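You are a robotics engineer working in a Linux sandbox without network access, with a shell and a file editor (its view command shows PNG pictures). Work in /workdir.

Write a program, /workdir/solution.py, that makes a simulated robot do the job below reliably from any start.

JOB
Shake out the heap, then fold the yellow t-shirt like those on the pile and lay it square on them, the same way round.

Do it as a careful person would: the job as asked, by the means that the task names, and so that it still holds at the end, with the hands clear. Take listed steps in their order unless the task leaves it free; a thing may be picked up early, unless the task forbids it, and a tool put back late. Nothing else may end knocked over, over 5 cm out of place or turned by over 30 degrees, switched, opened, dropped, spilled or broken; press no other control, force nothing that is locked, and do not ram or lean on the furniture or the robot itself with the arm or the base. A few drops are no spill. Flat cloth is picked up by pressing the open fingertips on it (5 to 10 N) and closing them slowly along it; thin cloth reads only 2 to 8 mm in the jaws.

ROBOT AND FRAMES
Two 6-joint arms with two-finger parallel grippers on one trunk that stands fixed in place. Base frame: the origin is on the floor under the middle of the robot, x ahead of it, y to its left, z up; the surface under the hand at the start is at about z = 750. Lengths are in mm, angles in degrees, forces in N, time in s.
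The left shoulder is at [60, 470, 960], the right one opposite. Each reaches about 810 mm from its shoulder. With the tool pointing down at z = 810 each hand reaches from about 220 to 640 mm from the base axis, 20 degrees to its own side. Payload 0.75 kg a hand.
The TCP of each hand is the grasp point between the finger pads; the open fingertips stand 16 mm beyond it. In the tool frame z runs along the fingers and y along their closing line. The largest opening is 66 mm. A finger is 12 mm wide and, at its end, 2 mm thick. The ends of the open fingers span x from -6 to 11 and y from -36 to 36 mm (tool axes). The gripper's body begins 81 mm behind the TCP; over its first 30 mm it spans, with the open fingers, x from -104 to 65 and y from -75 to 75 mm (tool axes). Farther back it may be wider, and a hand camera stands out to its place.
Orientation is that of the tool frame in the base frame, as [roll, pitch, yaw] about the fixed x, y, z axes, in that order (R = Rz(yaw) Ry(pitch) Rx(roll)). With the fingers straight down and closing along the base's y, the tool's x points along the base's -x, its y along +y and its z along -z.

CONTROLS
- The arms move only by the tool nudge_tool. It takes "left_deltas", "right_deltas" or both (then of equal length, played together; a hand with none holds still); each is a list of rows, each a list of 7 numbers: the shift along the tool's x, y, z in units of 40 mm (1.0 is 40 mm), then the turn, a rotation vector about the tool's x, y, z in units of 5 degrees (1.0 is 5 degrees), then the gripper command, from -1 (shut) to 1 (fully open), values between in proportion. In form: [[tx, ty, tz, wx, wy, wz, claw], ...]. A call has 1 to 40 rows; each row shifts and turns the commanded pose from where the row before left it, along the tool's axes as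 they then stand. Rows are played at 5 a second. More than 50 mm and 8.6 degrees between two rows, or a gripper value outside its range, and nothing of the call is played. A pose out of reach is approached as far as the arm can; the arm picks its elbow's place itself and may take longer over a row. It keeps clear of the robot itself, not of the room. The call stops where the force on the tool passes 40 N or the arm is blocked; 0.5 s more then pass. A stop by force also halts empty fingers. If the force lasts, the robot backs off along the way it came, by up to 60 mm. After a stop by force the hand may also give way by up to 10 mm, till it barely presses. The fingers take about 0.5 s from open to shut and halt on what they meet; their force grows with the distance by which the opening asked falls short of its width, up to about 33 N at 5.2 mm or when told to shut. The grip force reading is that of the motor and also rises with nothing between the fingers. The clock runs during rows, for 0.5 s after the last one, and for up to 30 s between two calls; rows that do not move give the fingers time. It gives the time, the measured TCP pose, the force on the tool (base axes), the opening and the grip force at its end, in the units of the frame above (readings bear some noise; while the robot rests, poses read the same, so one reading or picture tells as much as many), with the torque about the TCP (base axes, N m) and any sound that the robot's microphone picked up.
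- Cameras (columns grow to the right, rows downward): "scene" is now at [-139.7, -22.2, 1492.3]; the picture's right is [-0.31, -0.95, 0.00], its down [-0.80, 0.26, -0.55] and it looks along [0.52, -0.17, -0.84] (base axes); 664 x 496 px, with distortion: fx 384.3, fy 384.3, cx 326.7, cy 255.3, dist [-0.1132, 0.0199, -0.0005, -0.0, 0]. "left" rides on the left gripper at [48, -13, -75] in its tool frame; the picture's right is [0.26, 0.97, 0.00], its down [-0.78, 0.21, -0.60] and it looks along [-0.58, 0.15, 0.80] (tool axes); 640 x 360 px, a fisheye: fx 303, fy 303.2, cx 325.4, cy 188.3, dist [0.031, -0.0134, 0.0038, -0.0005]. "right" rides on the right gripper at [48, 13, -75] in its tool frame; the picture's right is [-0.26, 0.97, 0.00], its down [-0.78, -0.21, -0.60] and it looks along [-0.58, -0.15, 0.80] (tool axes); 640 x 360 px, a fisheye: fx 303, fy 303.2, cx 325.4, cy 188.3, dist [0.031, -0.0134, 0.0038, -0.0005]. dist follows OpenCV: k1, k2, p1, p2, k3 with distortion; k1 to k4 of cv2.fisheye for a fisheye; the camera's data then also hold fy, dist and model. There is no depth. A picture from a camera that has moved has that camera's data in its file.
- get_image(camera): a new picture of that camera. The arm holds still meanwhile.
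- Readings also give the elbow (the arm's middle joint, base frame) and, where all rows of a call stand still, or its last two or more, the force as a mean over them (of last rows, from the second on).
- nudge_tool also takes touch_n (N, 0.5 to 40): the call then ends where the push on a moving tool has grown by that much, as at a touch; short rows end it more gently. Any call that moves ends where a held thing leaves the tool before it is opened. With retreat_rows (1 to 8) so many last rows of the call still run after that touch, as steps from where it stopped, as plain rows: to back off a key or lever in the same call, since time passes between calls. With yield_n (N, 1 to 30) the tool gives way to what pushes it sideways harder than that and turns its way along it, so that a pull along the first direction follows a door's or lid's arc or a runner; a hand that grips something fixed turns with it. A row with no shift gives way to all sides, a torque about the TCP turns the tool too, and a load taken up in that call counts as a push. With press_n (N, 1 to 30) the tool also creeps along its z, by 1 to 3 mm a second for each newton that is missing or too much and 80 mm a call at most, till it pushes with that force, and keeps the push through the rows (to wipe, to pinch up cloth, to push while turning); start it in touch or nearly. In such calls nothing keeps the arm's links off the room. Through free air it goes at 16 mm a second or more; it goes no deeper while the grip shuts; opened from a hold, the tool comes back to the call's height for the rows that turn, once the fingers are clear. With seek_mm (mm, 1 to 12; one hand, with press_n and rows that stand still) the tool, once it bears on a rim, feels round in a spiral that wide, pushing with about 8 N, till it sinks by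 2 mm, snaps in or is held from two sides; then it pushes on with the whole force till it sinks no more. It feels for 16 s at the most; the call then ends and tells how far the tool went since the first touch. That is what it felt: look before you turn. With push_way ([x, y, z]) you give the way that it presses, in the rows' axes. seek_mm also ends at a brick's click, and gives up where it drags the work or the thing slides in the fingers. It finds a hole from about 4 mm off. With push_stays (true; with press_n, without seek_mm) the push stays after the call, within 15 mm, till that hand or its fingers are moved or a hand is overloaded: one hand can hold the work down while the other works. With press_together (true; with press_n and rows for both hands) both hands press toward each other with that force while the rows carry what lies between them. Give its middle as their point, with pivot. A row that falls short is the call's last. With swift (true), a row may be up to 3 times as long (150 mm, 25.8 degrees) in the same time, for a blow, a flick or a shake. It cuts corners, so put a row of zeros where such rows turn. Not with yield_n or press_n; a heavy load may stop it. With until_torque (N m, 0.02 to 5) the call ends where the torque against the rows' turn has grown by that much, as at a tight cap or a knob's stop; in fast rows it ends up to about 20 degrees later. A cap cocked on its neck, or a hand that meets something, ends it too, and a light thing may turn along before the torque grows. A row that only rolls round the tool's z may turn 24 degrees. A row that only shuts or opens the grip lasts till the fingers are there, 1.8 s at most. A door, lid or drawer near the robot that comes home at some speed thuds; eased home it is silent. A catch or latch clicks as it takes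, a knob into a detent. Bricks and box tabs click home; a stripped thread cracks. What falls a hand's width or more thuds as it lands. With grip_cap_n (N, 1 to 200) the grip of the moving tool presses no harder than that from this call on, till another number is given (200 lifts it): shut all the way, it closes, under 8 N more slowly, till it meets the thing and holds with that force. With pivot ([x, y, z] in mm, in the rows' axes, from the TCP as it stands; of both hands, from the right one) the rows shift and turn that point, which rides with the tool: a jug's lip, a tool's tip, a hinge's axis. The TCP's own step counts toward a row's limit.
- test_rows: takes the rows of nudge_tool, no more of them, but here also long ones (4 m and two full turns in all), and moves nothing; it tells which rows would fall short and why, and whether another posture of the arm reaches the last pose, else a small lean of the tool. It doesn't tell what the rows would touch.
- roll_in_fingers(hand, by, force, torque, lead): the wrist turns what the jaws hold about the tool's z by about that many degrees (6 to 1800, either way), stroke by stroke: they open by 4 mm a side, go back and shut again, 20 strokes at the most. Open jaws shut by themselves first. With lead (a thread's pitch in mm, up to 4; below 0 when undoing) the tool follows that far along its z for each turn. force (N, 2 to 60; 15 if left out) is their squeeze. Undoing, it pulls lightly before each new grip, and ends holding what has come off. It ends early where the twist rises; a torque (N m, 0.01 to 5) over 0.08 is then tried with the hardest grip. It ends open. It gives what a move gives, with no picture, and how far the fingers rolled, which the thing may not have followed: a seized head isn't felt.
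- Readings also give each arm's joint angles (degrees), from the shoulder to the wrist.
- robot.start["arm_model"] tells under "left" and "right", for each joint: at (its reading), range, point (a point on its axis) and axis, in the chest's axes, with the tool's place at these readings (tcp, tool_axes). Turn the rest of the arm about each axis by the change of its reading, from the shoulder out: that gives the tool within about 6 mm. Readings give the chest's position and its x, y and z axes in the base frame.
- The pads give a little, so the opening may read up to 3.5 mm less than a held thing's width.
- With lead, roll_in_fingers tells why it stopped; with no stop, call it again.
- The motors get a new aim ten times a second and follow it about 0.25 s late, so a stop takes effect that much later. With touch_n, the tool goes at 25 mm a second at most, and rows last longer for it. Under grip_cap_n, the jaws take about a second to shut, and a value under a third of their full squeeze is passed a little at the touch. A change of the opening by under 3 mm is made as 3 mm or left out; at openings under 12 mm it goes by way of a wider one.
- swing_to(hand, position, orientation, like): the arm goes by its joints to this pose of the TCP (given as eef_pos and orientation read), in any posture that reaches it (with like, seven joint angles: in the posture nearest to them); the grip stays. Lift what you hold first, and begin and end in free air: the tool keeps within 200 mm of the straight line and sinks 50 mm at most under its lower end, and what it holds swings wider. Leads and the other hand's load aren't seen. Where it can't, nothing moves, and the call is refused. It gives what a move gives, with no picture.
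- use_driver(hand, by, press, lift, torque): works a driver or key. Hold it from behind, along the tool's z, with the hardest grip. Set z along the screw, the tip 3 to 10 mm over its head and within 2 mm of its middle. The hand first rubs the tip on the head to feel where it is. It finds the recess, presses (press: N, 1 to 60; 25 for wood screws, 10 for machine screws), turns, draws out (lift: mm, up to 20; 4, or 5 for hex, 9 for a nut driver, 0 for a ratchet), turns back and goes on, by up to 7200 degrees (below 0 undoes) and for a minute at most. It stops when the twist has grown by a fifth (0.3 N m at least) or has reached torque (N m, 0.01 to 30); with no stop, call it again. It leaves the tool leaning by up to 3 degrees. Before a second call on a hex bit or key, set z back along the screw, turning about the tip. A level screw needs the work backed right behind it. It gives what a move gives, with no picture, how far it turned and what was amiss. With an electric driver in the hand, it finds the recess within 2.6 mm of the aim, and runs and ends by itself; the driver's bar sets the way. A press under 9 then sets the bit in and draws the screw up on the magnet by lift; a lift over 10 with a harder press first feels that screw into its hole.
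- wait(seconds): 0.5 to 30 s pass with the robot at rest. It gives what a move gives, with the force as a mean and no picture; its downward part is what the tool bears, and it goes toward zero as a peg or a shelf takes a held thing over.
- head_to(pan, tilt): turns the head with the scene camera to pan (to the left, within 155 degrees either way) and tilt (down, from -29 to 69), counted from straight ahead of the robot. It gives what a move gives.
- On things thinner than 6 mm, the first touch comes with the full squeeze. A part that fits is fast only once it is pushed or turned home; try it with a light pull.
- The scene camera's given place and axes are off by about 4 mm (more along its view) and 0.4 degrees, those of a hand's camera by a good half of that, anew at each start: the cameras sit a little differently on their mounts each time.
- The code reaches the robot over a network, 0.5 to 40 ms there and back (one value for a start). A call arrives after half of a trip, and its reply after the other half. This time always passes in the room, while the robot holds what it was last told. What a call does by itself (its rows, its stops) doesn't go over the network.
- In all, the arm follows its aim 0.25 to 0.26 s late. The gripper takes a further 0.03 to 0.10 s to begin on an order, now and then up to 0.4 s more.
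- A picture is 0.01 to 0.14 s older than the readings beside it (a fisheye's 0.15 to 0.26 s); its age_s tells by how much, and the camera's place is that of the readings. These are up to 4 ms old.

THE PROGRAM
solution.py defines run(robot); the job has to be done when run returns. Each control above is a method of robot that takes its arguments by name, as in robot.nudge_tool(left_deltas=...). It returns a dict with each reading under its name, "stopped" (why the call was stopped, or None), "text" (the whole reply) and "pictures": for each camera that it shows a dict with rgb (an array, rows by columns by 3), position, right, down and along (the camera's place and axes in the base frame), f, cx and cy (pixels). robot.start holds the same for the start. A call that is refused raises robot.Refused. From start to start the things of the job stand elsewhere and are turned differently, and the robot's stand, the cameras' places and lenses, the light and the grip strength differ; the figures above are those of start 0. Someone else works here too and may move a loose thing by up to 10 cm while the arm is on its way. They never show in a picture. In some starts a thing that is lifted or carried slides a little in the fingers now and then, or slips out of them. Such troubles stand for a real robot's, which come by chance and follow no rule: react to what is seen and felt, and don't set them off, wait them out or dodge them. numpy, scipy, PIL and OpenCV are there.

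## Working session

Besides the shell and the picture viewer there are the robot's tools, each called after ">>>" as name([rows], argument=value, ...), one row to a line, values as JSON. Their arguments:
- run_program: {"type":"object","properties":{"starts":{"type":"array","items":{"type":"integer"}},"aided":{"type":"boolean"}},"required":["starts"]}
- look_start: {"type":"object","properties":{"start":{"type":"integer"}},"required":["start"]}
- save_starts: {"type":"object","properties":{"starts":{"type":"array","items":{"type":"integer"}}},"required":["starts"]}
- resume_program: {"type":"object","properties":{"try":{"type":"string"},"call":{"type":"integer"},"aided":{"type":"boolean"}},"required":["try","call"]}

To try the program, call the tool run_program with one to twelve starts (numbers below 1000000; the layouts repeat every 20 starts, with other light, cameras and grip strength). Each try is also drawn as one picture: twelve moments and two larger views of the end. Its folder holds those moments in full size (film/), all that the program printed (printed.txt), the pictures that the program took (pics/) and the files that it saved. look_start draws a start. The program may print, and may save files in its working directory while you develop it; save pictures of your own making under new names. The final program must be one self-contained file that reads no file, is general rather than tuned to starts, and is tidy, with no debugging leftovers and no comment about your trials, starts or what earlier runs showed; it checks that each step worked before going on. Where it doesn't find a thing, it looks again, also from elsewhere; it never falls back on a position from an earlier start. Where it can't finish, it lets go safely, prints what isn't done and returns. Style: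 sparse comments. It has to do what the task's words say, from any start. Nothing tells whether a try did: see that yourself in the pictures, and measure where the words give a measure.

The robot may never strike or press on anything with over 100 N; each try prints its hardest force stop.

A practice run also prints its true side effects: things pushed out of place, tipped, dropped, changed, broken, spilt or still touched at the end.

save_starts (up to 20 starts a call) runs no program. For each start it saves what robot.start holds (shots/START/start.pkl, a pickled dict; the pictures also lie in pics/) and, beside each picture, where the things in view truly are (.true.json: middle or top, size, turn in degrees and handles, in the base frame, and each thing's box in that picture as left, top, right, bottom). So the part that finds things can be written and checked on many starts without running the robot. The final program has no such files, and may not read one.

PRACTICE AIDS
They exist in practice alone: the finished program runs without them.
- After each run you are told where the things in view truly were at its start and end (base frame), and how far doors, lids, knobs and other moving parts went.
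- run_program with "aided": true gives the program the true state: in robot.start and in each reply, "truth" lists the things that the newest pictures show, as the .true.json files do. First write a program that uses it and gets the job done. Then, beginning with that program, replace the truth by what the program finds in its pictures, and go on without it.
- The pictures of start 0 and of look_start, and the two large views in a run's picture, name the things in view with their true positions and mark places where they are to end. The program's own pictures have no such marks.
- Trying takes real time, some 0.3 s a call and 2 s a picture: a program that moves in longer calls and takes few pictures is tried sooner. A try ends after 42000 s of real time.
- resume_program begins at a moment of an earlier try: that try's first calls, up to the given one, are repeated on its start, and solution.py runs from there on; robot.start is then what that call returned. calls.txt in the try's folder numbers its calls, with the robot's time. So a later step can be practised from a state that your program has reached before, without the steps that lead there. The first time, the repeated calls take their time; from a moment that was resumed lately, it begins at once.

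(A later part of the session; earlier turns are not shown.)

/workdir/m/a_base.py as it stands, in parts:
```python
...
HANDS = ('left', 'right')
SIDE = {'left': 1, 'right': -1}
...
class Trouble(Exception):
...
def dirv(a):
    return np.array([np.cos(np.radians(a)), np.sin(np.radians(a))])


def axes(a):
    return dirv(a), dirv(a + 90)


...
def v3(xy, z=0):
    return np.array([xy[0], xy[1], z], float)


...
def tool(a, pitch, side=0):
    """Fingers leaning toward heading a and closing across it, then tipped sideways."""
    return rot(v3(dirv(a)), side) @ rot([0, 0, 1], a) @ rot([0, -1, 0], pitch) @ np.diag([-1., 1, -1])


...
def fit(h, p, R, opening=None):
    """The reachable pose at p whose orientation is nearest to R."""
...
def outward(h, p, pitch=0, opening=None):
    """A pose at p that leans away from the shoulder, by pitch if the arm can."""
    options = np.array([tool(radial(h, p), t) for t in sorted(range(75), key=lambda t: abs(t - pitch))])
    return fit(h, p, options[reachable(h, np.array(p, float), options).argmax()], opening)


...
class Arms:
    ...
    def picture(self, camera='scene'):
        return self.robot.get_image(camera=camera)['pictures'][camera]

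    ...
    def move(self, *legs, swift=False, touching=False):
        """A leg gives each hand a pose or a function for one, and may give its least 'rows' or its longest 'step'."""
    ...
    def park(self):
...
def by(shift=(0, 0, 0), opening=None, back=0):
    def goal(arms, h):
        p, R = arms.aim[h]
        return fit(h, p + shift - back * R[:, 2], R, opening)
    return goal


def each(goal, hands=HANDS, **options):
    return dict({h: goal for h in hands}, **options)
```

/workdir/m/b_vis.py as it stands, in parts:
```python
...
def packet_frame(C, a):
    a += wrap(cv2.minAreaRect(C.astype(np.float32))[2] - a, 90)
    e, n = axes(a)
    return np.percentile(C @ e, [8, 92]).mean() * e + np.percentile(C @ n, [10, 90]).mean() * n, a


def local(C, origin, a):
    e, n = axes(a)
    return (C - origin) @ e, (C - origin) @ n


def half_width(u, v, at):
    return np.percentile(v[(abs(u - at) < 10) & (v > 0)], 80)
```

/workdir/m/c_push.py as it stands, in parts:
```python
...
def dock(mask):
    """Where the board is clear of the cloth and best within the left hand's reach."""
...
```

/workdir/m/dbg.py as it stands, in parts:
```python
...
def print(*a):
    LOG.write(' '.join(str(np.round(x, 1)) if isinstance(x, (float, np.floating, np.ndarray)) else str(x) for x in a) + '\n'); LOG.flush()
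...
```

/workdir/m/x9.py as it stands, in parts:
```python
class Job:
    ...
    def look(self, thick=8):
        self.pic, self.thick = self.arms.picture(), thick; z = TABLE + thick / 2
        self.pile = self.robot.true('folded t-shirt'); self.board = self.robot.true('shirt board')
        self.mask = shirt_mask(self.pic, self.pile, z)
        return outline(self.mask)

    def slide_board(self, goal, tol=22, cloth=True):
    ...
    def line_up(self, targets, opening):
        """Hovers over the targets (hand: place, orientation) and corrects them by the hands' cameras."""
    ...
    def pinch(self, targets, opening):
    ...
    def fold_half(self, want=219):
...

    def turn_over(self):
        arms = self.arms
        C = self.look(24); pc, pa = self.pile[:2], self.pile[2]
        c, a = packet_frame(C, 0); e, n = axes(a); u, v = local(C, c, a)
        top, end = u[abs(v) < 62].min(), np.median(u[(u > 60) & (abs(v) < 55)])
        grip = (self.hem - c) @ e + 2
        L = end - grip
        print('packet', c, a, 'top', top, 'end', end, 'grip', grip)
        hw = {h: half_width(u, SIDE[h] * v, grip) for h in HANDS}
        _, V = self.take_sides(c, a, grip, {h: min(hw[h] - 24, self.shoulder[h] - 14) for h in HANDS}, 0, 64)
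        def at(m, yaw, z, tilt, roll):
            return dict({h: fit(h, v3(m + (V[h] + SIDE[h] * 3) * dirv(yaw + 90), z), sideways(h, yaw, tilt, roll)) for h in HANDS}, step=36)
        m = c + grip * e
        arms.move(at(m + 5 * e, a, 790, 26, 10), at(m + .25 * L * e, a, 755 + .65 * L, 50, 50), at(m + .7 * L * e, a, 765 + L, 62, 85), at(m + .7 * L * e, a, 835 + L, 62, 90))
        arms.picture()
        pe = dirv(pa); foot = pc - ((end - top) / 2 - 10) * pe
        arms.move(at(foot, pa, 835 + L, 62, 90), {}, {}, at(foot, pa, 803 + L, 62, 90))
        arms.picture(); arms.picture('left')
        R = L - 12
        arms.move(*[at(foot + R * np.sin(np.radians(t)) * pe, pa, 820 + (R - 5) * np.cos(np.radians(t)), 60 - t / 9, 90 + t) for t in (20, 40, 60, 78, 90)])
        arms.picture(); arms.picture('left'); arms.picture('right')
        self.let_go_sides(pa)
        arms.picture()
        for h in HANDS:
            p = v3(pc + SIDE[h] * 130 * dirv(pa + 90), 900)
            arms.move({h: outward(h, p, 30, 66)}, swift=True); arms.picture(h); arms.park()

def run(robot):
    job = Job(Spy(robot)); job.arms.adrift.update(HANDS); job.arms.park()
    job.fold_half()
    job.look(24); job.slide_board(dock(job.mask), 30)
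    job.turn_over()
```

View /workdir/tmp/o.png

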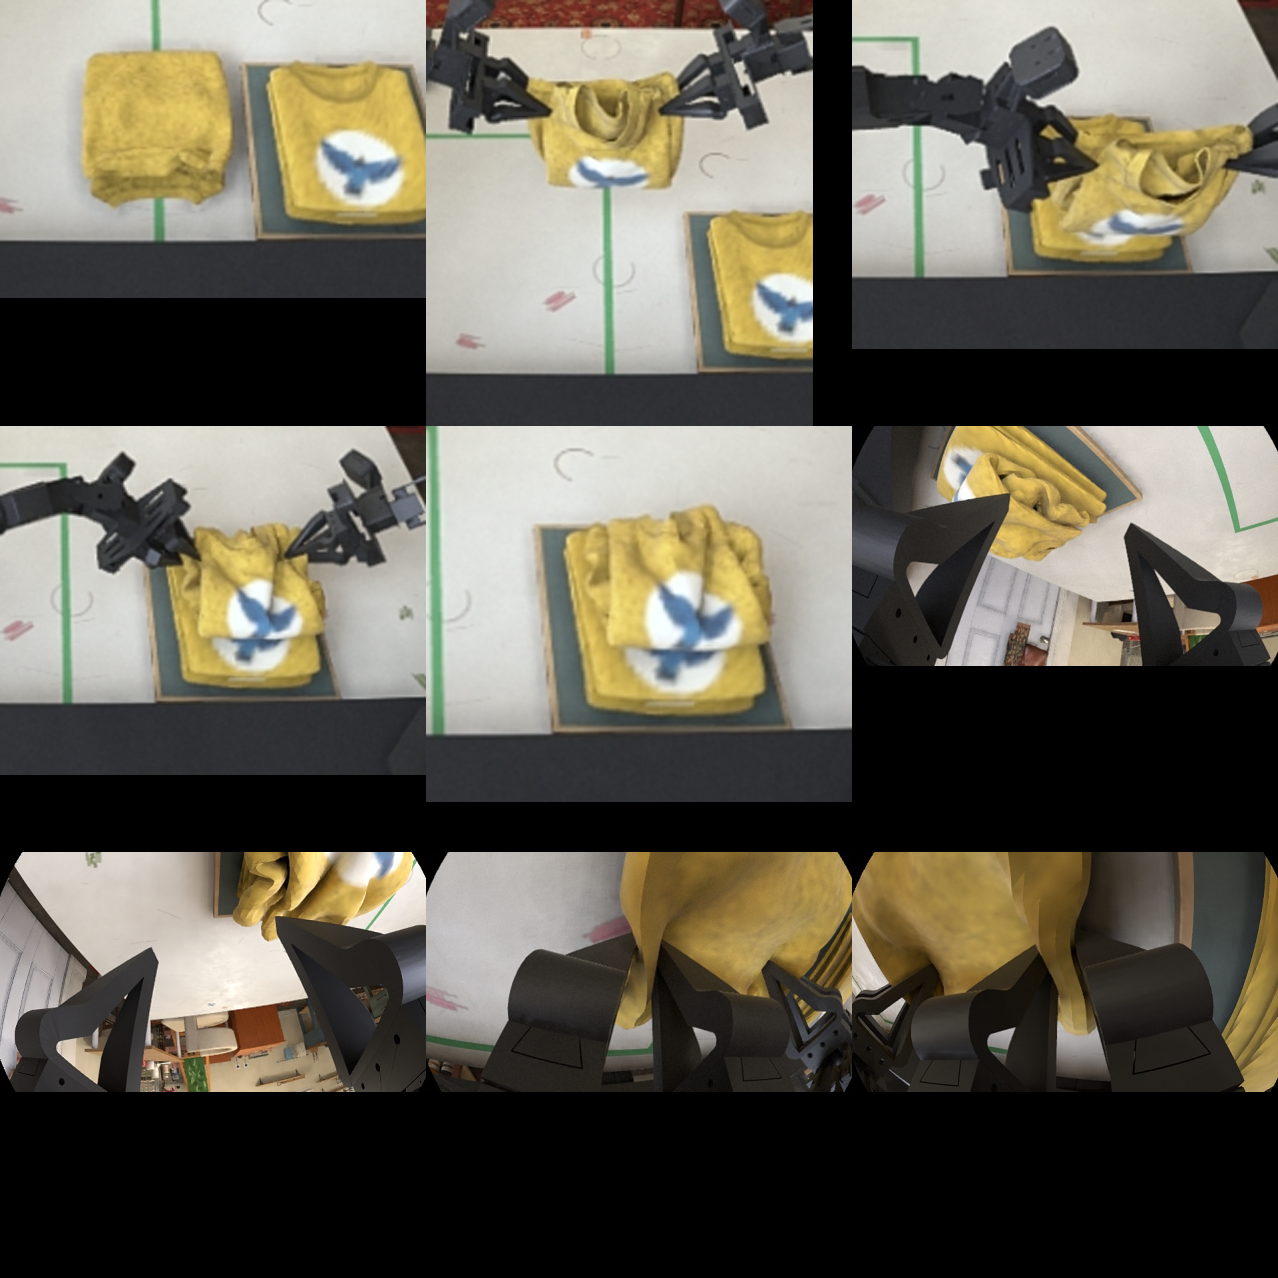

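```bash
cd /workdir; python3 - <<'E'
s=open('m/x9.py').read()
i=s.index('    def turn_over'); j=s.index('def run')
new='''    def turn_over(self, w=60, inset=22):
        arms = self.arms
        C = self.look(24); pc, pa = self.pile[:2], self.pile[2]
        c, a = packet_frame(C, 0); e, n = axes(a); u, v = local(C, c, a)
        top, end = u[abs(v) < 62].min(), np.median(u[(u > 60) & (abs(v) < 55)]) - 4
        hw = {h: half_width(u, SIDE[h] * v, end - 35) for h in HANDS}
        print('packet', c, a, 'top', top, 'end', end, 'hw', np.array(list(hw.values())))
        pitch = {'left': 30, 'right': 22}
        def hand(h, yaw, side=0):
            return tool(yaw - SIDE[h] * 90, pitch[h], SIDE[h] * side)
        grip = end - w / 2 + 6
        T = self.line_up({h: (c + grip * e + SIDE[h] * (hw[h] - inset) * n, hand(h, a, 0)) for h in HANDS}, w)
        if self.pinch(T, w): raise Trouble('empty')
        arms.picture('left'); arms.picture('right')
        V = {h: (T[h][0] - c) @ n for h in HANDS}
        L = grip - top
        def at(m, yaw, z, side=0):
            return dict({h: fit(h, v3(m + (V[h] + SIDE[h] * 2) * dirv(yaw + 90), z), hand(h, yaw, side)) for h in HANDS}, step=36)
        m = c + grip * e
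        arms.move(at(m - 5 * e, a, 800), at(m - .25 * L * e, a, 765 + .65 * L), at(m - .6 * L * e, a, 775 + L), at(m - .6 * L * e, a, 850 + L))
        arms.picture(); arms.picture('left')
        pe = dirv(pa); foot = pc + 100 * pe
        arms.move(at(foot, pa, 850 + L), {}, {}, at(foot - 5 * pe, pa, 822 + L))
        arms.picture(); arms.picture('left')
        way = [(.25, .9), (.55, .68), (.85, .35), (1, .05)]
        arms.move(*[at(foot - f * 195 * pe, pa, 812 + k * L, -20 * f) for f, k in way])
        arms.picture(); arms.picture('left'); arms.picture('right')
        arms.move(each(by(v3(-4 * pe), 26), rows=2), each(by(v3(-20 * pe, 4)), step=14), each(by((0, 0, 70), back=30)))
        arms.park()
        arms.picture()
        for h in HANDS:
            p = v3(pc + SIDE[h] * 130 * dirv(pa + 90), 900)
            arms.move({h: outward(h, p, 30, 66)}, swift=True); arms.picture(h); arms.park()

'''
s=s[:i]+new+s[j:]
s=s.replace("    job.fold_half()\n    job.look(24); job.slide_board(dock(job.mask), 30)\n","")
open('m/x10.py','w').write(s)
E
cat m/a_base.py m/b_vis.py m/c_push.py m/dbg.py m/x10.py > solution.py; python3 m/dry7.py 650 -10 0 3;  grep -v "^#\|TEXT\|^    T" tmp/log.txt | grep -A40 ^packet; python3 -c "
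import solution as s
print(s.tool(-90,30,-20)[:,2])"; rm -f log.txt
```

```text
['pinch:551', 'turn_over:618'] {'hands': (-41, 1)}
['press:185', 'pinch:553'] {'hands': (-43, 0)}
['press:185', 'pinch:553'] {'hands': (-45, 0)}
['pinch:555', 'turn_over:618'] {'hands': (-45, 2)}
['pinch:555', 'turn_over:618'] {'hands': (-45, 1)}
['pinch:556', 'turn_over:618'] {'hands': (-45, 0)}
3 time 29
packet [372.6  -9. ] 0.0 top -110.0 end 101.4 hw [85. 85.]
    l [450, 84, 842] lag [0, 0, 0] F [0, 0, 0] w 60.0 q [33, 47, -75]
    r [450, -95, 846] lag [0, 0, 0] F [0, 0, 0] w 60.0 q [22, 53, -65]
   align left [0. 0. 0. 0. 0. 0.]
   align right [0. 0. 0. 0. 0. 0.]
    l [450, 54, 761] lag [0, 0, 0] F [0, 0, 0] w 60.0 q [37, 40, -78]
    r [450, -72, 761] lag [0, 0, 0] F [0, 0, 0] w 60.0 q [25, 44, -67]
    l [449, 55, 755] lag [0, 0, 0] F [0, 0, 6] w 60.0 q [38, 39, -79]
    r [449, -73, 756] lag [0, 0, 0] F [0, 0, 4] w 60.0 q [25, 43, -67]
    l [448, 56, 752] lag [0, 0, 0] F [0, 0, 16] w 60.0 q [39, 39, -80]
    r [448, -74, 751] lag [0, 0, 0] F [0, 0, 17] w 60.0 q [25, 43, -68]
    l [448, 56, 749] lag [0, 0, 0] F [0, 0, 25] w 16.0 q [39, 39, -80]
    r [448, -74, 749] lag [0, 0, 0] F [0, 0, 25] w 16.0 q [25, 43, -68]
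    l [448, 56, 746] lag [0, 0, 0] F [0, 0, 32] w 3 q [39, 39, -80]
    r [448, -74, 746] lag [0, 0, 0] F [0, 0, 32] w 3 q [26, 42, -68]
    l [448, 56, 748] lag [0, 0, 0] F [0, 0, 26] w 3 q [39, 39, -80]
    r [448, -74, 748] lag [0, 0, 0] F [0, 0, 26] w 3 q [25, 43, -68]
    l [338, 56, 1037] lag [0, 0, 0] F [0, 0, 0] w 3 q [22, 65, -48]
    r [338, -74, 1037] lag [0, 0, 0] F [0, 0, 0] w 3 q [15, 73, -44]
    l [458, -198, 1009] lag [0, 0, 0] F [0, 0, 0] w 3 q [39, 26, -58]
    r [474, -327, 1009] lag [0, 0, 0] F [0, 0, 0] w 3 q [22, 85, -91]
    l [270, -221, 821] lag [0, 0, 0] F [0, 0, 0] w 3 q [41, 48, -35]
    r [286, -350, 821] lag [0, 0, 0] F [0, 0, 0] w 3 q [26, 61, -101]
    l [252, -203, 916] lag [0, 0, 0] F [0, 0, 0] w 26.0 q [39, 50, -31]
    r [273, -363, 922] lag [0, 0, 0] F [0, 0, 0] w 26.0 q [22, 80, -94]
    l [290, 500, 1030] lag [0, 0, 0] F [0, 0, 0] w 46.0 q [0, 88, -17]
    r [290, -500, 1030] lag [0, 0, 0] F [0, 0, 0] w 46.0 q [0, 88, -17]
    l [356, -145, 900] lag [0, 0, 0] F [0, 0, 0] w 66.0 q [0, 58, 0]
    l [290, 500, 1030] lag [0, 0, 0] F [0, 0, 0] w 46.0 q [0, 88, -17]
    r [290, -500, 1030] lag [0, 0, 0] F [0, 0, 0] w 46.0 q [0, 88, -17]
    r [388, -403, 900] lag [0, 0, 0] F [0, 0, 0] w 66.0 q [0, 23, 0]
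    l [290, 500, 1030] lag [0, 0, 0] F [0, 0, 0] w 46.0 q [0, 88, -17]
    r [290, -500, 1030] lag [0, 0, 0] F [0, 0, 0] w 46.0 q [0, 88, -17]
[-0.29619813 -0.5        -0.81379768]
```

```bash
cd /workdir; ls; ls m lib runs; wc -l m/*.py lib/*.py solution.py
```

```text
lib
m
pics
runs
shots
solution.py
start0
tmp
lib:
base0.py
cam.py
com3.py
dry.py
dry4.py
exp1.py
exp2.py
exp3.py
exp4.py
exp5.py
fake.py
ik.py
mont.py
push.py
show.py
t1.py
view.py
vis0.py
vis1.py

m:
a_base.py
b_vis.py
c_push.py
dbg.py
dry6.py
dry7.py
dry8.py
dry9.py
fake.py
reg.py
t_reg.py
tv.py
x10.py
x6.py
x7.py
x8.py
x9.py

runs:
002_start10
003_start0
004_start0
004_start5
004_start9
005_start0
005_start1
005_start11
005_start14
005_start19
005_start3
005_start4
005_start7
006_start0
006_start1
006_start11
006_start13
006_start14
006_start16
006_start18
006_start19
006_start3
006_start4
006_start7
006_start9
007_start11
007_start19
007_start3
008_start0
008_start1
008_start11
008_start13
008_start14
008_start15
008_start19
008_start3
008_start4
008_start7
008_start8
008_start9
009_start3
010_start15
011_start3
012_start3
013_start3
014_start3
015_start3
016_start3
017_start3
018_start3
019_start3
020_start3
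021_start3
022_start3
   209 m/a_base.py
   154 m/b_vis.py
   108 m/c_push.py
    36 m/dbg.py
    19 m/dry6.py
    20 m/dry7.py
    19 m/dry8.py
    19 m/dry9.py
    22 m/fake.py
    45 m/reg.py
    21 m/t_reg.py
    15 m/tv.py
   135 m/x10.py
   106 m/x6.py
   105 m/x7.py
    81 m/x8.py
   130 m/x9.py
   141 lib/base0.py
    33 lib/cam.py
   128 lib/com3.py
    26 lib/dry.py
    32 lib/dry4.py
   141 lib/exp1.py
    24 lib/exp2.py
   150 lib/exp3.py
   130 lib/exp4.py
   126 lib/exp5.py
    49 lib/fake.py
    25 lib/ik.py
    13 lib/mont.py
   103 lib/push.py
    24 lib/show.py
    20 lib/t1.py
    20 lib/view.py
   101 lib/vis0.py
    26 lib/vis1.py
   642 solution.py
  3198 total
```

```bash
cd /workdir; cat m/a_base.py m/b_vis.py
```

```text
"""Shakes out a heaped t-shirt, folds it and lays it on the pile."""
import re

import cv2
import numpy as np
from scipy import ndimage as ndi
from scipy.optimize import least_squares
from scipy.spatial.transform import Rotation as Rot

TABLE = 750
HANDS = ('left', 'right')
SIDE = {'left': 1, 'right': -1}
SHOULDER = {h: np.array([60., 470 * SIDE[h], 960]) for h in HANDS}
TIP, WRIST = 16, 216
HAND_BODY = np.array([[x, s * y, -97] for x, y in ((-104, 25), (-30, 75), (30, 75), (65, 25)) for s in (-1, 1)])


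class Trouble(Exception):
    pass


# ---------------------------------------------------------------- geometry

def dirv(a):
    return np.array([np.cos(np.radians(a)), np.sin(np.radians(a))])


def axes(a):
    return dirv(a), dirv(a + 90)


def heading(v):
    return np.degrees(np.arctan2(v[1], v[0]))


def wrap(a, period=360):
    return (a + period / 2) % period - period / 2


def v3(xy, z=0):
    return np.array([xy[0], xy[1], z], float)


def rot(axis, deg):
    return Rot.from_rotvec(np.asarray(axis, float) * np.radians(deg)).as_matrix()


def blend(R0, R1, f):
    return Rot.from_rotvec(Rot.from_matrix(R1 @ R0.T).as_rotvec() * f).as_matrix() @ R0


def tool(a, pitch, side=0):
    """Fingers leaning toward heading a and closing across it, then tipped sideways."""
    return rot(v3(dirv(a)), side) @ rot([0, 0, 1], a) @ rot([0, -1, 0], pitch) @ np.diag([-1., 1, -1])


def sideways(h, a, tilt, roll):
    """Fingers leaning in from the hand's own side of an axis a; they close across that axis at roll 0 and 180."""
    return tool(a - SIDE[h] * 90, tilt) @ rot([0, 0, 1], SIDE[h] * (90 - roll))


def radial(h, p):
    return heading(np.asarray(p)[:2] - SHOULDER[h][:2])


def reachable(h, p, R):
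    """Whether fingertip poses are clear of the joints' limits, the straight wrist and the robot's platform."""
    z = R[..., 2]
    w = p - WRIST * z - SHOULDER[h]
    d = np.linalg.norm(w, axis=-1)
    turn, rise = np.arctan2(w[..., 1], w[..., 0]), np.arcsin(w[..., 2] / d)
    bend = np.arccos(np.minimum(d / 606, 1))
    fore = np.stack([np.cos(rise - bend) * np.cos(turn), np.cos(rise - bend) * np.sin(turn), np.sin(rise - bend)], -1)
    across = np.stack([-np.sin(turn), np.cos(turn), 0 * turn], -1)
    hinge = np.cross(fore, z)
    pitch = np.degrees(np.arccos((fore * z).sum(-1).clip(-1, 1)))
    twist = np.degrees(np.arctan2((z * across).sum(-1), (hinge * across).sum(-1)))
    roll = np.degrees(np.arctan2((hinge * R[..., 0]).sum(-1), (hinge * R[..., 1]).sum(-1)))
    body = np.asarray(p)[..., None, :] + HAND_BODY @ np.swapaxes(R, -1, -2)
    clear = ((body[..., 0] > 178) | (body[..., 2] > 850)).all(-1) & ((w[..., 0] > 160) | (w[..., 2] > -70))
    return ((d < 596) & (d > 170) & (np.degrees(rise + bend) > 11) & (pitch > 12) & (pitch < 120)
            & (abs(twist) < 130) & (abs(roll) < 168) & clear)


LEANS = np.array([np.eye(3)] + [rot(v3(dirv(a)), t) for t in range(2, 72, 2) for a in range(0, 360, 10)])


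def fit(h, p, R, opening=None):
    """The reachable pose at p whose orientation is nearest to R."""
    p = np.array(p, float)
    ok = reachable(h, p, LEANS @ R)
    if not ok.any():
        raise Trouble('a place is out of reach')
    return p, LEANS[ok.argmax()] @ R, opening


def outward(h, p, pitch=0, opening=None):
    """A pose at p that leans away from the shoulder, by pitch if the arm can."""
    options = np.array([tool(radial(h, p), t) for t in sorted(range(75), key=lambda t: abs(t - pitch))])
    return fit(h, p, options[reachable(h, np.array(p, float), options).argmax()], opening)


# ---------------------------------------------------------------- arms

class Arms:
    """Moves the fingertips through poses (place, orientation, opening) in the base frame."""

    def __init__(self, robot):
        self.robot, self.state = robot, robot.start
        self.aim = {h: self.pose(h) for h in HANDS}
        self.opening = {h: self.width(h) for h in HANDS}
        self.adrift = set()

    def pose(self, h):
        R = Rot.from_euler('xyz', self.state[h + '_orientation'], degrees=True).as_matrix()
        return self.state[h + '_eef_pos'] + TIP * R[:, 2], R

    def lag(self, h):
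        return self.pose(h)[0] - self.aim[h][0]

    def width(self, h):
        return self.state[h + '_gripper_width']

    def picture(self, camera='scene'):
        return self.robot.get_image(camera=camera)['pictures'][camera]

    def steps(self, h, goal, count):
        (p0, R0), (p1, R1, opening) = self.aim[h], goal
        w0, w1 = self.opening[h], self.opening[h] if opening is None else opening
        for k in np.arange(1, count + 1) / count:
            (p, R), after = self.aim[h], (p0 + k * (p1 - p0), blend(R0, R1, k))
            self.aim[h], self.opening[h] = after, w0 + k * (w1 - w0)
            shift = R.T @ (after[0] - p - TIP * (after[1][:, 2] - R[:, 2]))
            turn = np.degrees(Rot.from_matrix(R.T @ after[1]).as_rotvec())
            row = [*(shift / 40).tolist(), *(turn / 5).tolist(), float(np.clip(self.opening[h] / 33 - 1, -1, 1))]
            yield row, (*after, self.opening[h])

    def move(self, *legs, swift=False, touching=False):
        """A leg gives each hand a pose or a function for one, and may give its least 'rows' or its longest 'step'."""
        used = [h for h in HANDS if any(h in leg for leg in legs)]
        holding = [h for h in used if self.holds(h)]
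        plan, scale = {h: [] for h in used}, 3 if swift else 1
        for leg in legs:
            goals = {h: leg.get(h, (*self.aim[h], None)) for h in used}
            goals = {h: g(self, h) if callable(g) else g for h, g in goals.items()}
            count = leg.get('rows', 1)
            for h, (p, R, _) in goals.items():
                p0, R0 = self.aim[h]
                way = np.linalg.norm(p - p0 - TIP * (R[:, 2] - R0[:, 2]))
                turn = np.degrees(Rot.from_matrix(R0.T @ R).magnitude())
                count = max(count, way / leg.get('step', 46 * scale), turn / (8.3 * scale))
            for h in used:
                plan[h] += self.steps(h, goals[h], int(np.ceil(count - 1e-6)))
        for i in range(0, len(plan[used[0]]), 40):
            rows = {h + '_deltas': [row for row, _ in plan[h][i:i + 40]] for h in used}
            self.state = self.robot.nudge_tool(swift=swift, **rows)
            stop = self.state['stopped'] or ('a move fell short' if 'out of reach' in self.state['text'] else '')
            if not stop:
                continue
            done = i + int((re.findall(r'in row (\d+)', stop) or [1])[0]) - 1
            for h in used:
                self.aim[h], self.opening[h] = self.pose(h), plan[h][done][1][2]
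            self.adrift.update(used)
            if touching and 'force' in stop:
                return
            if 'left the tool' not in stop or any(self.opening[h] == 0 and not self.holds(h) for h in holding):
                raise Trouble(stop)
            return self.move(*[{h: plan[h][k][1] for h in used} for k in range(done, len(plan[used[0]]))],
                             swift=swift, touching=touching)

    def holds(self, h):
        return self.opening[h] == 0 and self.width(h) > 0.6

    def softness(self, h):
        """Millimetres the hand yields upward per newton."""
        return 0.35 + 1.0 * (max(0, np.linalg.norm(self.aim[h][0][:2] - SHOULDER[h][:2]) - 400) / 300) ** 2

    def press(self, hands, force=10):
        for _ in range(10):
            missing = {h: force - max(self.state[h + '_contact_force'][2], 2) for h in hands}
            down = {h: v3(-0.25 * dirv(radial(h, self.aim[h][0])), -1) for h in hands}
            leg = {h: by(down[h] * (f + 1) * self.softness(h)) for h, f in missing.items() if f > 2}
            if not leg:
                return
            self.move(leg, touching=True)
        raise Trouble('the fingers found nothing to press on')

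    def park(self):
        rest = {h: (np.array([290., SIDE[h] * 500, 1030]), tool(-SIDE[h] * 10, 0), 46) for h in HANDS}
        for h in sorted(self.adrift):
            p, R, _ = rest[h]
            self.state = self.robot.swing_to(
                hand=h, position=(p - TIP * R[:, 2]).tolist(), like=[0, 0, 0, 95, 0, 85, 0],
                orientation=Rot.from_matrix(R).as_euler('xyz', degrees=True).tolist())
            self.aim[h] = p, R
            self.adrift.remove(h)
        self.move(rest, swift=True)


def by(shift=(0, 0, 0), opening=None, back=0):
    def goal(arms, h):
        p, R = arms.aim[h]
        return fit(h, p + shift - back * R[:, 2], R, opening)
    return goal


def each(goal, hands=HANDS, **options):
    return dict({h: goal for h in hands}, **options)


# ---------------------------------------------------------------- seeing

RES = 2.0
XS, YS = np.arange(1000, 150, -RES), np.arange(800, -800, -RES)


def project(pic, points):
    d = np.asarray(points, float) - pic['position']
    x, y, z = d @ pic['right'], d @ pic['down'], d @ pic['along']
    k = np.asarray(pic['dist'], float)
    if pic.get('model') == 'fisheye':
        r = np.hypot(x, y) + 1e-9
        t = np.arctan2(r, z)
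        s = t * (1 + k[0] * t**2 + k[1] * t**4 + k[2] * t**6 + k[3] * t**8) / r
        u, v = x * s, y * s
    else:
        x, y = x / np.maximum(z, 1e-3), y / np.maximum(z, 1e-3)
        r2 = x * x + y * y
        s = 1 + k[0] * r2 + k[1] * r2**2 + k[4] * r2**3
        u = x * s + 2 * k[2] * x * y + k[3] * (r2 + 2 * x * x)
        v = y * s + k[2] * (r2 + 2 * y * y) + 2 * k[3] * x * y
    return np.stack([pic['f'] * u + pic['cx'], pic.get('fy', pic['f']) * v + pic['cy']], -1)


def sample(pic, xy, z):
    uv = project(pic, np.dstack([xy, np.broadcast_to(z, xy.shape[:2])])).astype(np.float32)
    return cv2.remap(np.ascontiguousarray(pic['rgb']), uv[..., 0], uv[..., 1], cv2.INTER_LINEAR).astype(np.float32)


def to_xy(px):
    px = np.asarray(px, float)
    return np.stack([XS[0] - RES * px[..., 1], YS[0] - RES * px[..., 0]], -1)


def to_px(xy):
    xy = np.asarray(xy, float)
    return np.stack([(YS[0] - xy[..., 1]) / RES, (XS[0] - xy[..., 0]) / RES], -1)


GRID = np.dstack(np.meshgrid(XS, YS, indexing='ij'))


def top_view(pic, z):
    """The picture laid out on the level z, in units of the table's colour."""
    im = sample(pic, GRID, z)
    (c0, r0), (c1, r1) = to_px([[750, 350], [250, -350]]).astype(int)
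    table = im[r0:r1:3, c0:c1:3].reshape(-1, 3)
    return im / np.median(table[table[:, 2] >= np.percentile(table[:, 2], 60)], 0)


def yellow(im):
    r, g, b = im[..., 0] + 1e-3, im[..., 1], im[..., 2]
    m = (b < 0.68 * r) & (g > 0.70 * r) & (r > 0.2)
    return cv2.morphologyEx(m.astype(np.uint8), cv2.MORPH_OPEN, np.ones((3, 3), np.uint8))


def corners(pose, hu, hv):
    e, n = axes(pose[2])
    return np.array([pose[:2] + su * hu * e + sv * hv * n for su, sv in ((1, 1), (-1, 1), (-1, -1), (1, -1))])


def shirt_mask(pic, pile, z):
    m = yellow(top_view(pic, z))
    cam = np.asarray(pic['position'])
    hidden = [cam[:2] + (corners(pile, hu, hv) - cam[:2]) * (cam[2] - z) / (cam[2] - top)
              for top, hu, hv in ((750, 134, 124), (810, 124, 104))]
    cv2.fillConvexPoly(m, cv2.convexHull(to_px(np.vstack(hidden)).astype(np.int32)), 0)
    count, labels, stats, middles = cv2.connectedComponentsWithStats(m)
    near = [i for i in range(1, count) if abs(to_xy(middles[i])[1]) < 500 and to_xy(middles[i])[0] < 850]
    return ndi.binary_fill_holes(labels == max(near, key=lambda i: stats[i, 4])).astype(np.uint8)


def outline(mask):
    c = max(cv2.findContours(mask, cv2.RETR_EXTERNAL, cv2.CHAIN_APPROX_NONE)[0], key=len)[:, 0]
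    return to_xy(ndi.gaussian_filter1d(c.astype(float), 1.5, axis=0, mode='wrap'))


def edge_points(scene, mask, thick, eye):
    """The cloth's silhouette as another camera at eye would see it, with outward normals."""
    C = outline(mask)[::3]
    t = np.roll(C, -2, 0) - np.roll(C, 2, 0)
    N = np.stack([t[:, 1], -t[:, 0]], -1) / (np.linalg.norm(t, axis=1, keepdims=True) + 1e-9)
    N *= np.sign(((C - C.mean(0)) * N).sum())

    def height(cam):
        away = C - cam[:2]
        return TABLE + 2 + (thick - 2) * np.clip(.3 + (N * away).sum(1) / np.linalg.norm(away, axis=1), 0, 1)
    cam = np.asarray(scene['position'])
    C = cam[:2] + (C - cam[:2]) * ((cam[2] - height(cam)) / (cam[2] - TABLE - thick / 2))[:, None]
    shown = C[:, 0] > 228
    return np.column_stack([C, height(np.asarray(eye))])[shown], np.column_stack([N, 0 * N[:, 0]])[shown]


def hand_offset(pic, tip, P, N):
    """How far the fingertips truly are from where they are read: fits the hand camera's pose to the cloth's edge."""
    im = cv2.GaussianBlur(pic['rgb'], (0, 0), 1).astype(np.float32) + 1e-3
    light = im[..., 0] / np.percentile(im[..., 0], 85)
    cloth = (im[..., 2] < 0.6 * im[..., 0]) & (im[..., 1] > .66 * im[..., 0]) & (light > 0.15)
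    above_fingers = np.arange(len(im))[:, None] < 95
    side = cloth.astype(np.float32) - (~cloth & ((light > 0.35) | above_fingers & (light > 0.05)))
    x, prior = np.zeros(6), np.array([7, 7, 3, 3, 3, 3.])

    def seen(y, Q):
        return project(pic, tip + (Q - tip - y[:3]) @ rot(y[3:], 1))
    for reach in (44, 30, 20, 12, 8, 6):
        uv = seen(x, P)
        normal = (seen(x, P + np.cross([0, 0, 1], N)) - uv)[:, ::-1] * [1, -1]
        normal *= (np.sign((normal * (seen(x, P + N) - uv)).sum(1)) / (np.linalg.norm(normal, axis=1) + 1e-9))[:, None]
        line = (uv[:, None] + np.arange(-reach - 4, reach + 5)[:, None] * normal[:, None]).astype(np.float32)
        profile = cv2.remap(side, line[..., 0], line[..., 1], cv2.INTER_LINEAR)
        edge = ndi.correlate1d(profile, np.array([1, 1, 1, 1, 0, -1, -1, -1, -1]) / 8, axis=1)[:, 4:-4]
        k = np.argmax(edge - 0.2 * abs(np.arange(-reach, reach + 1)) / reach, 1)
        good = edge[np.arange(len(k)), k] > 0.7
        if good.sum() < 15:
            return np.zeros(6)
        target = (uv + (k - reach)[:, None] * normal)[good]
        sigma, soft = 750 / np.linalg.norm(P[good] - pic['position'], axis=1) + 0.5, max(1, reach / 8)

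        def residual(y):
            r = ((seen(y, P[good]) - target) * normal[good]).sum(1) / sigma
            return np.r_[0.35 * np.sign(r) * soft * np.sqrt(np.log1p((r / soft) ** 2)), y / prior]
        x = least_squares(residual, x, max_nfev=8).x
    return x


def strip_frame(C, a=0, depth=(30, 380)):
    """The middle of the hem and the heading from the collar to the hem, from the two side edges."""
    for _ in range(3):
        e, n = axes(a)
        u, v = C @ e, C @ n
        hem = np.percentile(u, 95)
        band = (u < hem - depth[0]) & (u > max(hem - depth[1], u.min() + 50))
        mid = (v[band].max() + v[band].min()) / 2
        sides = [np.polyfit(u[on] - hem, v[on], 1) for on in (band & (v > mid), band & (v < mid))]
        origin = hem * e + (sides[0][1] + sides[1][1]) / 2 * n
        a += np.degrees(np.arctan((sides[0][0] + sides[1][0]) / 2))
    return origin, a


def packet_frame(C, a):
    a += wrap(cv2.minAreaRect(C.astype(np.float32))[2] - a, 90)
    e, n = axes(a)
    return np.percentile(C @ e, [8, 92]).mean() * e + np.percentile(C @ n, [10, 90]).mean() * n, a


def local(C, origin, a):
    e, n = axes(a)
    return (C - origin) @ e, (C - origin) @ n


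def half_width(u, v, at):
    return np.percentile(v[(abs(u - at) < 10) & (v > 0)], 80)
```

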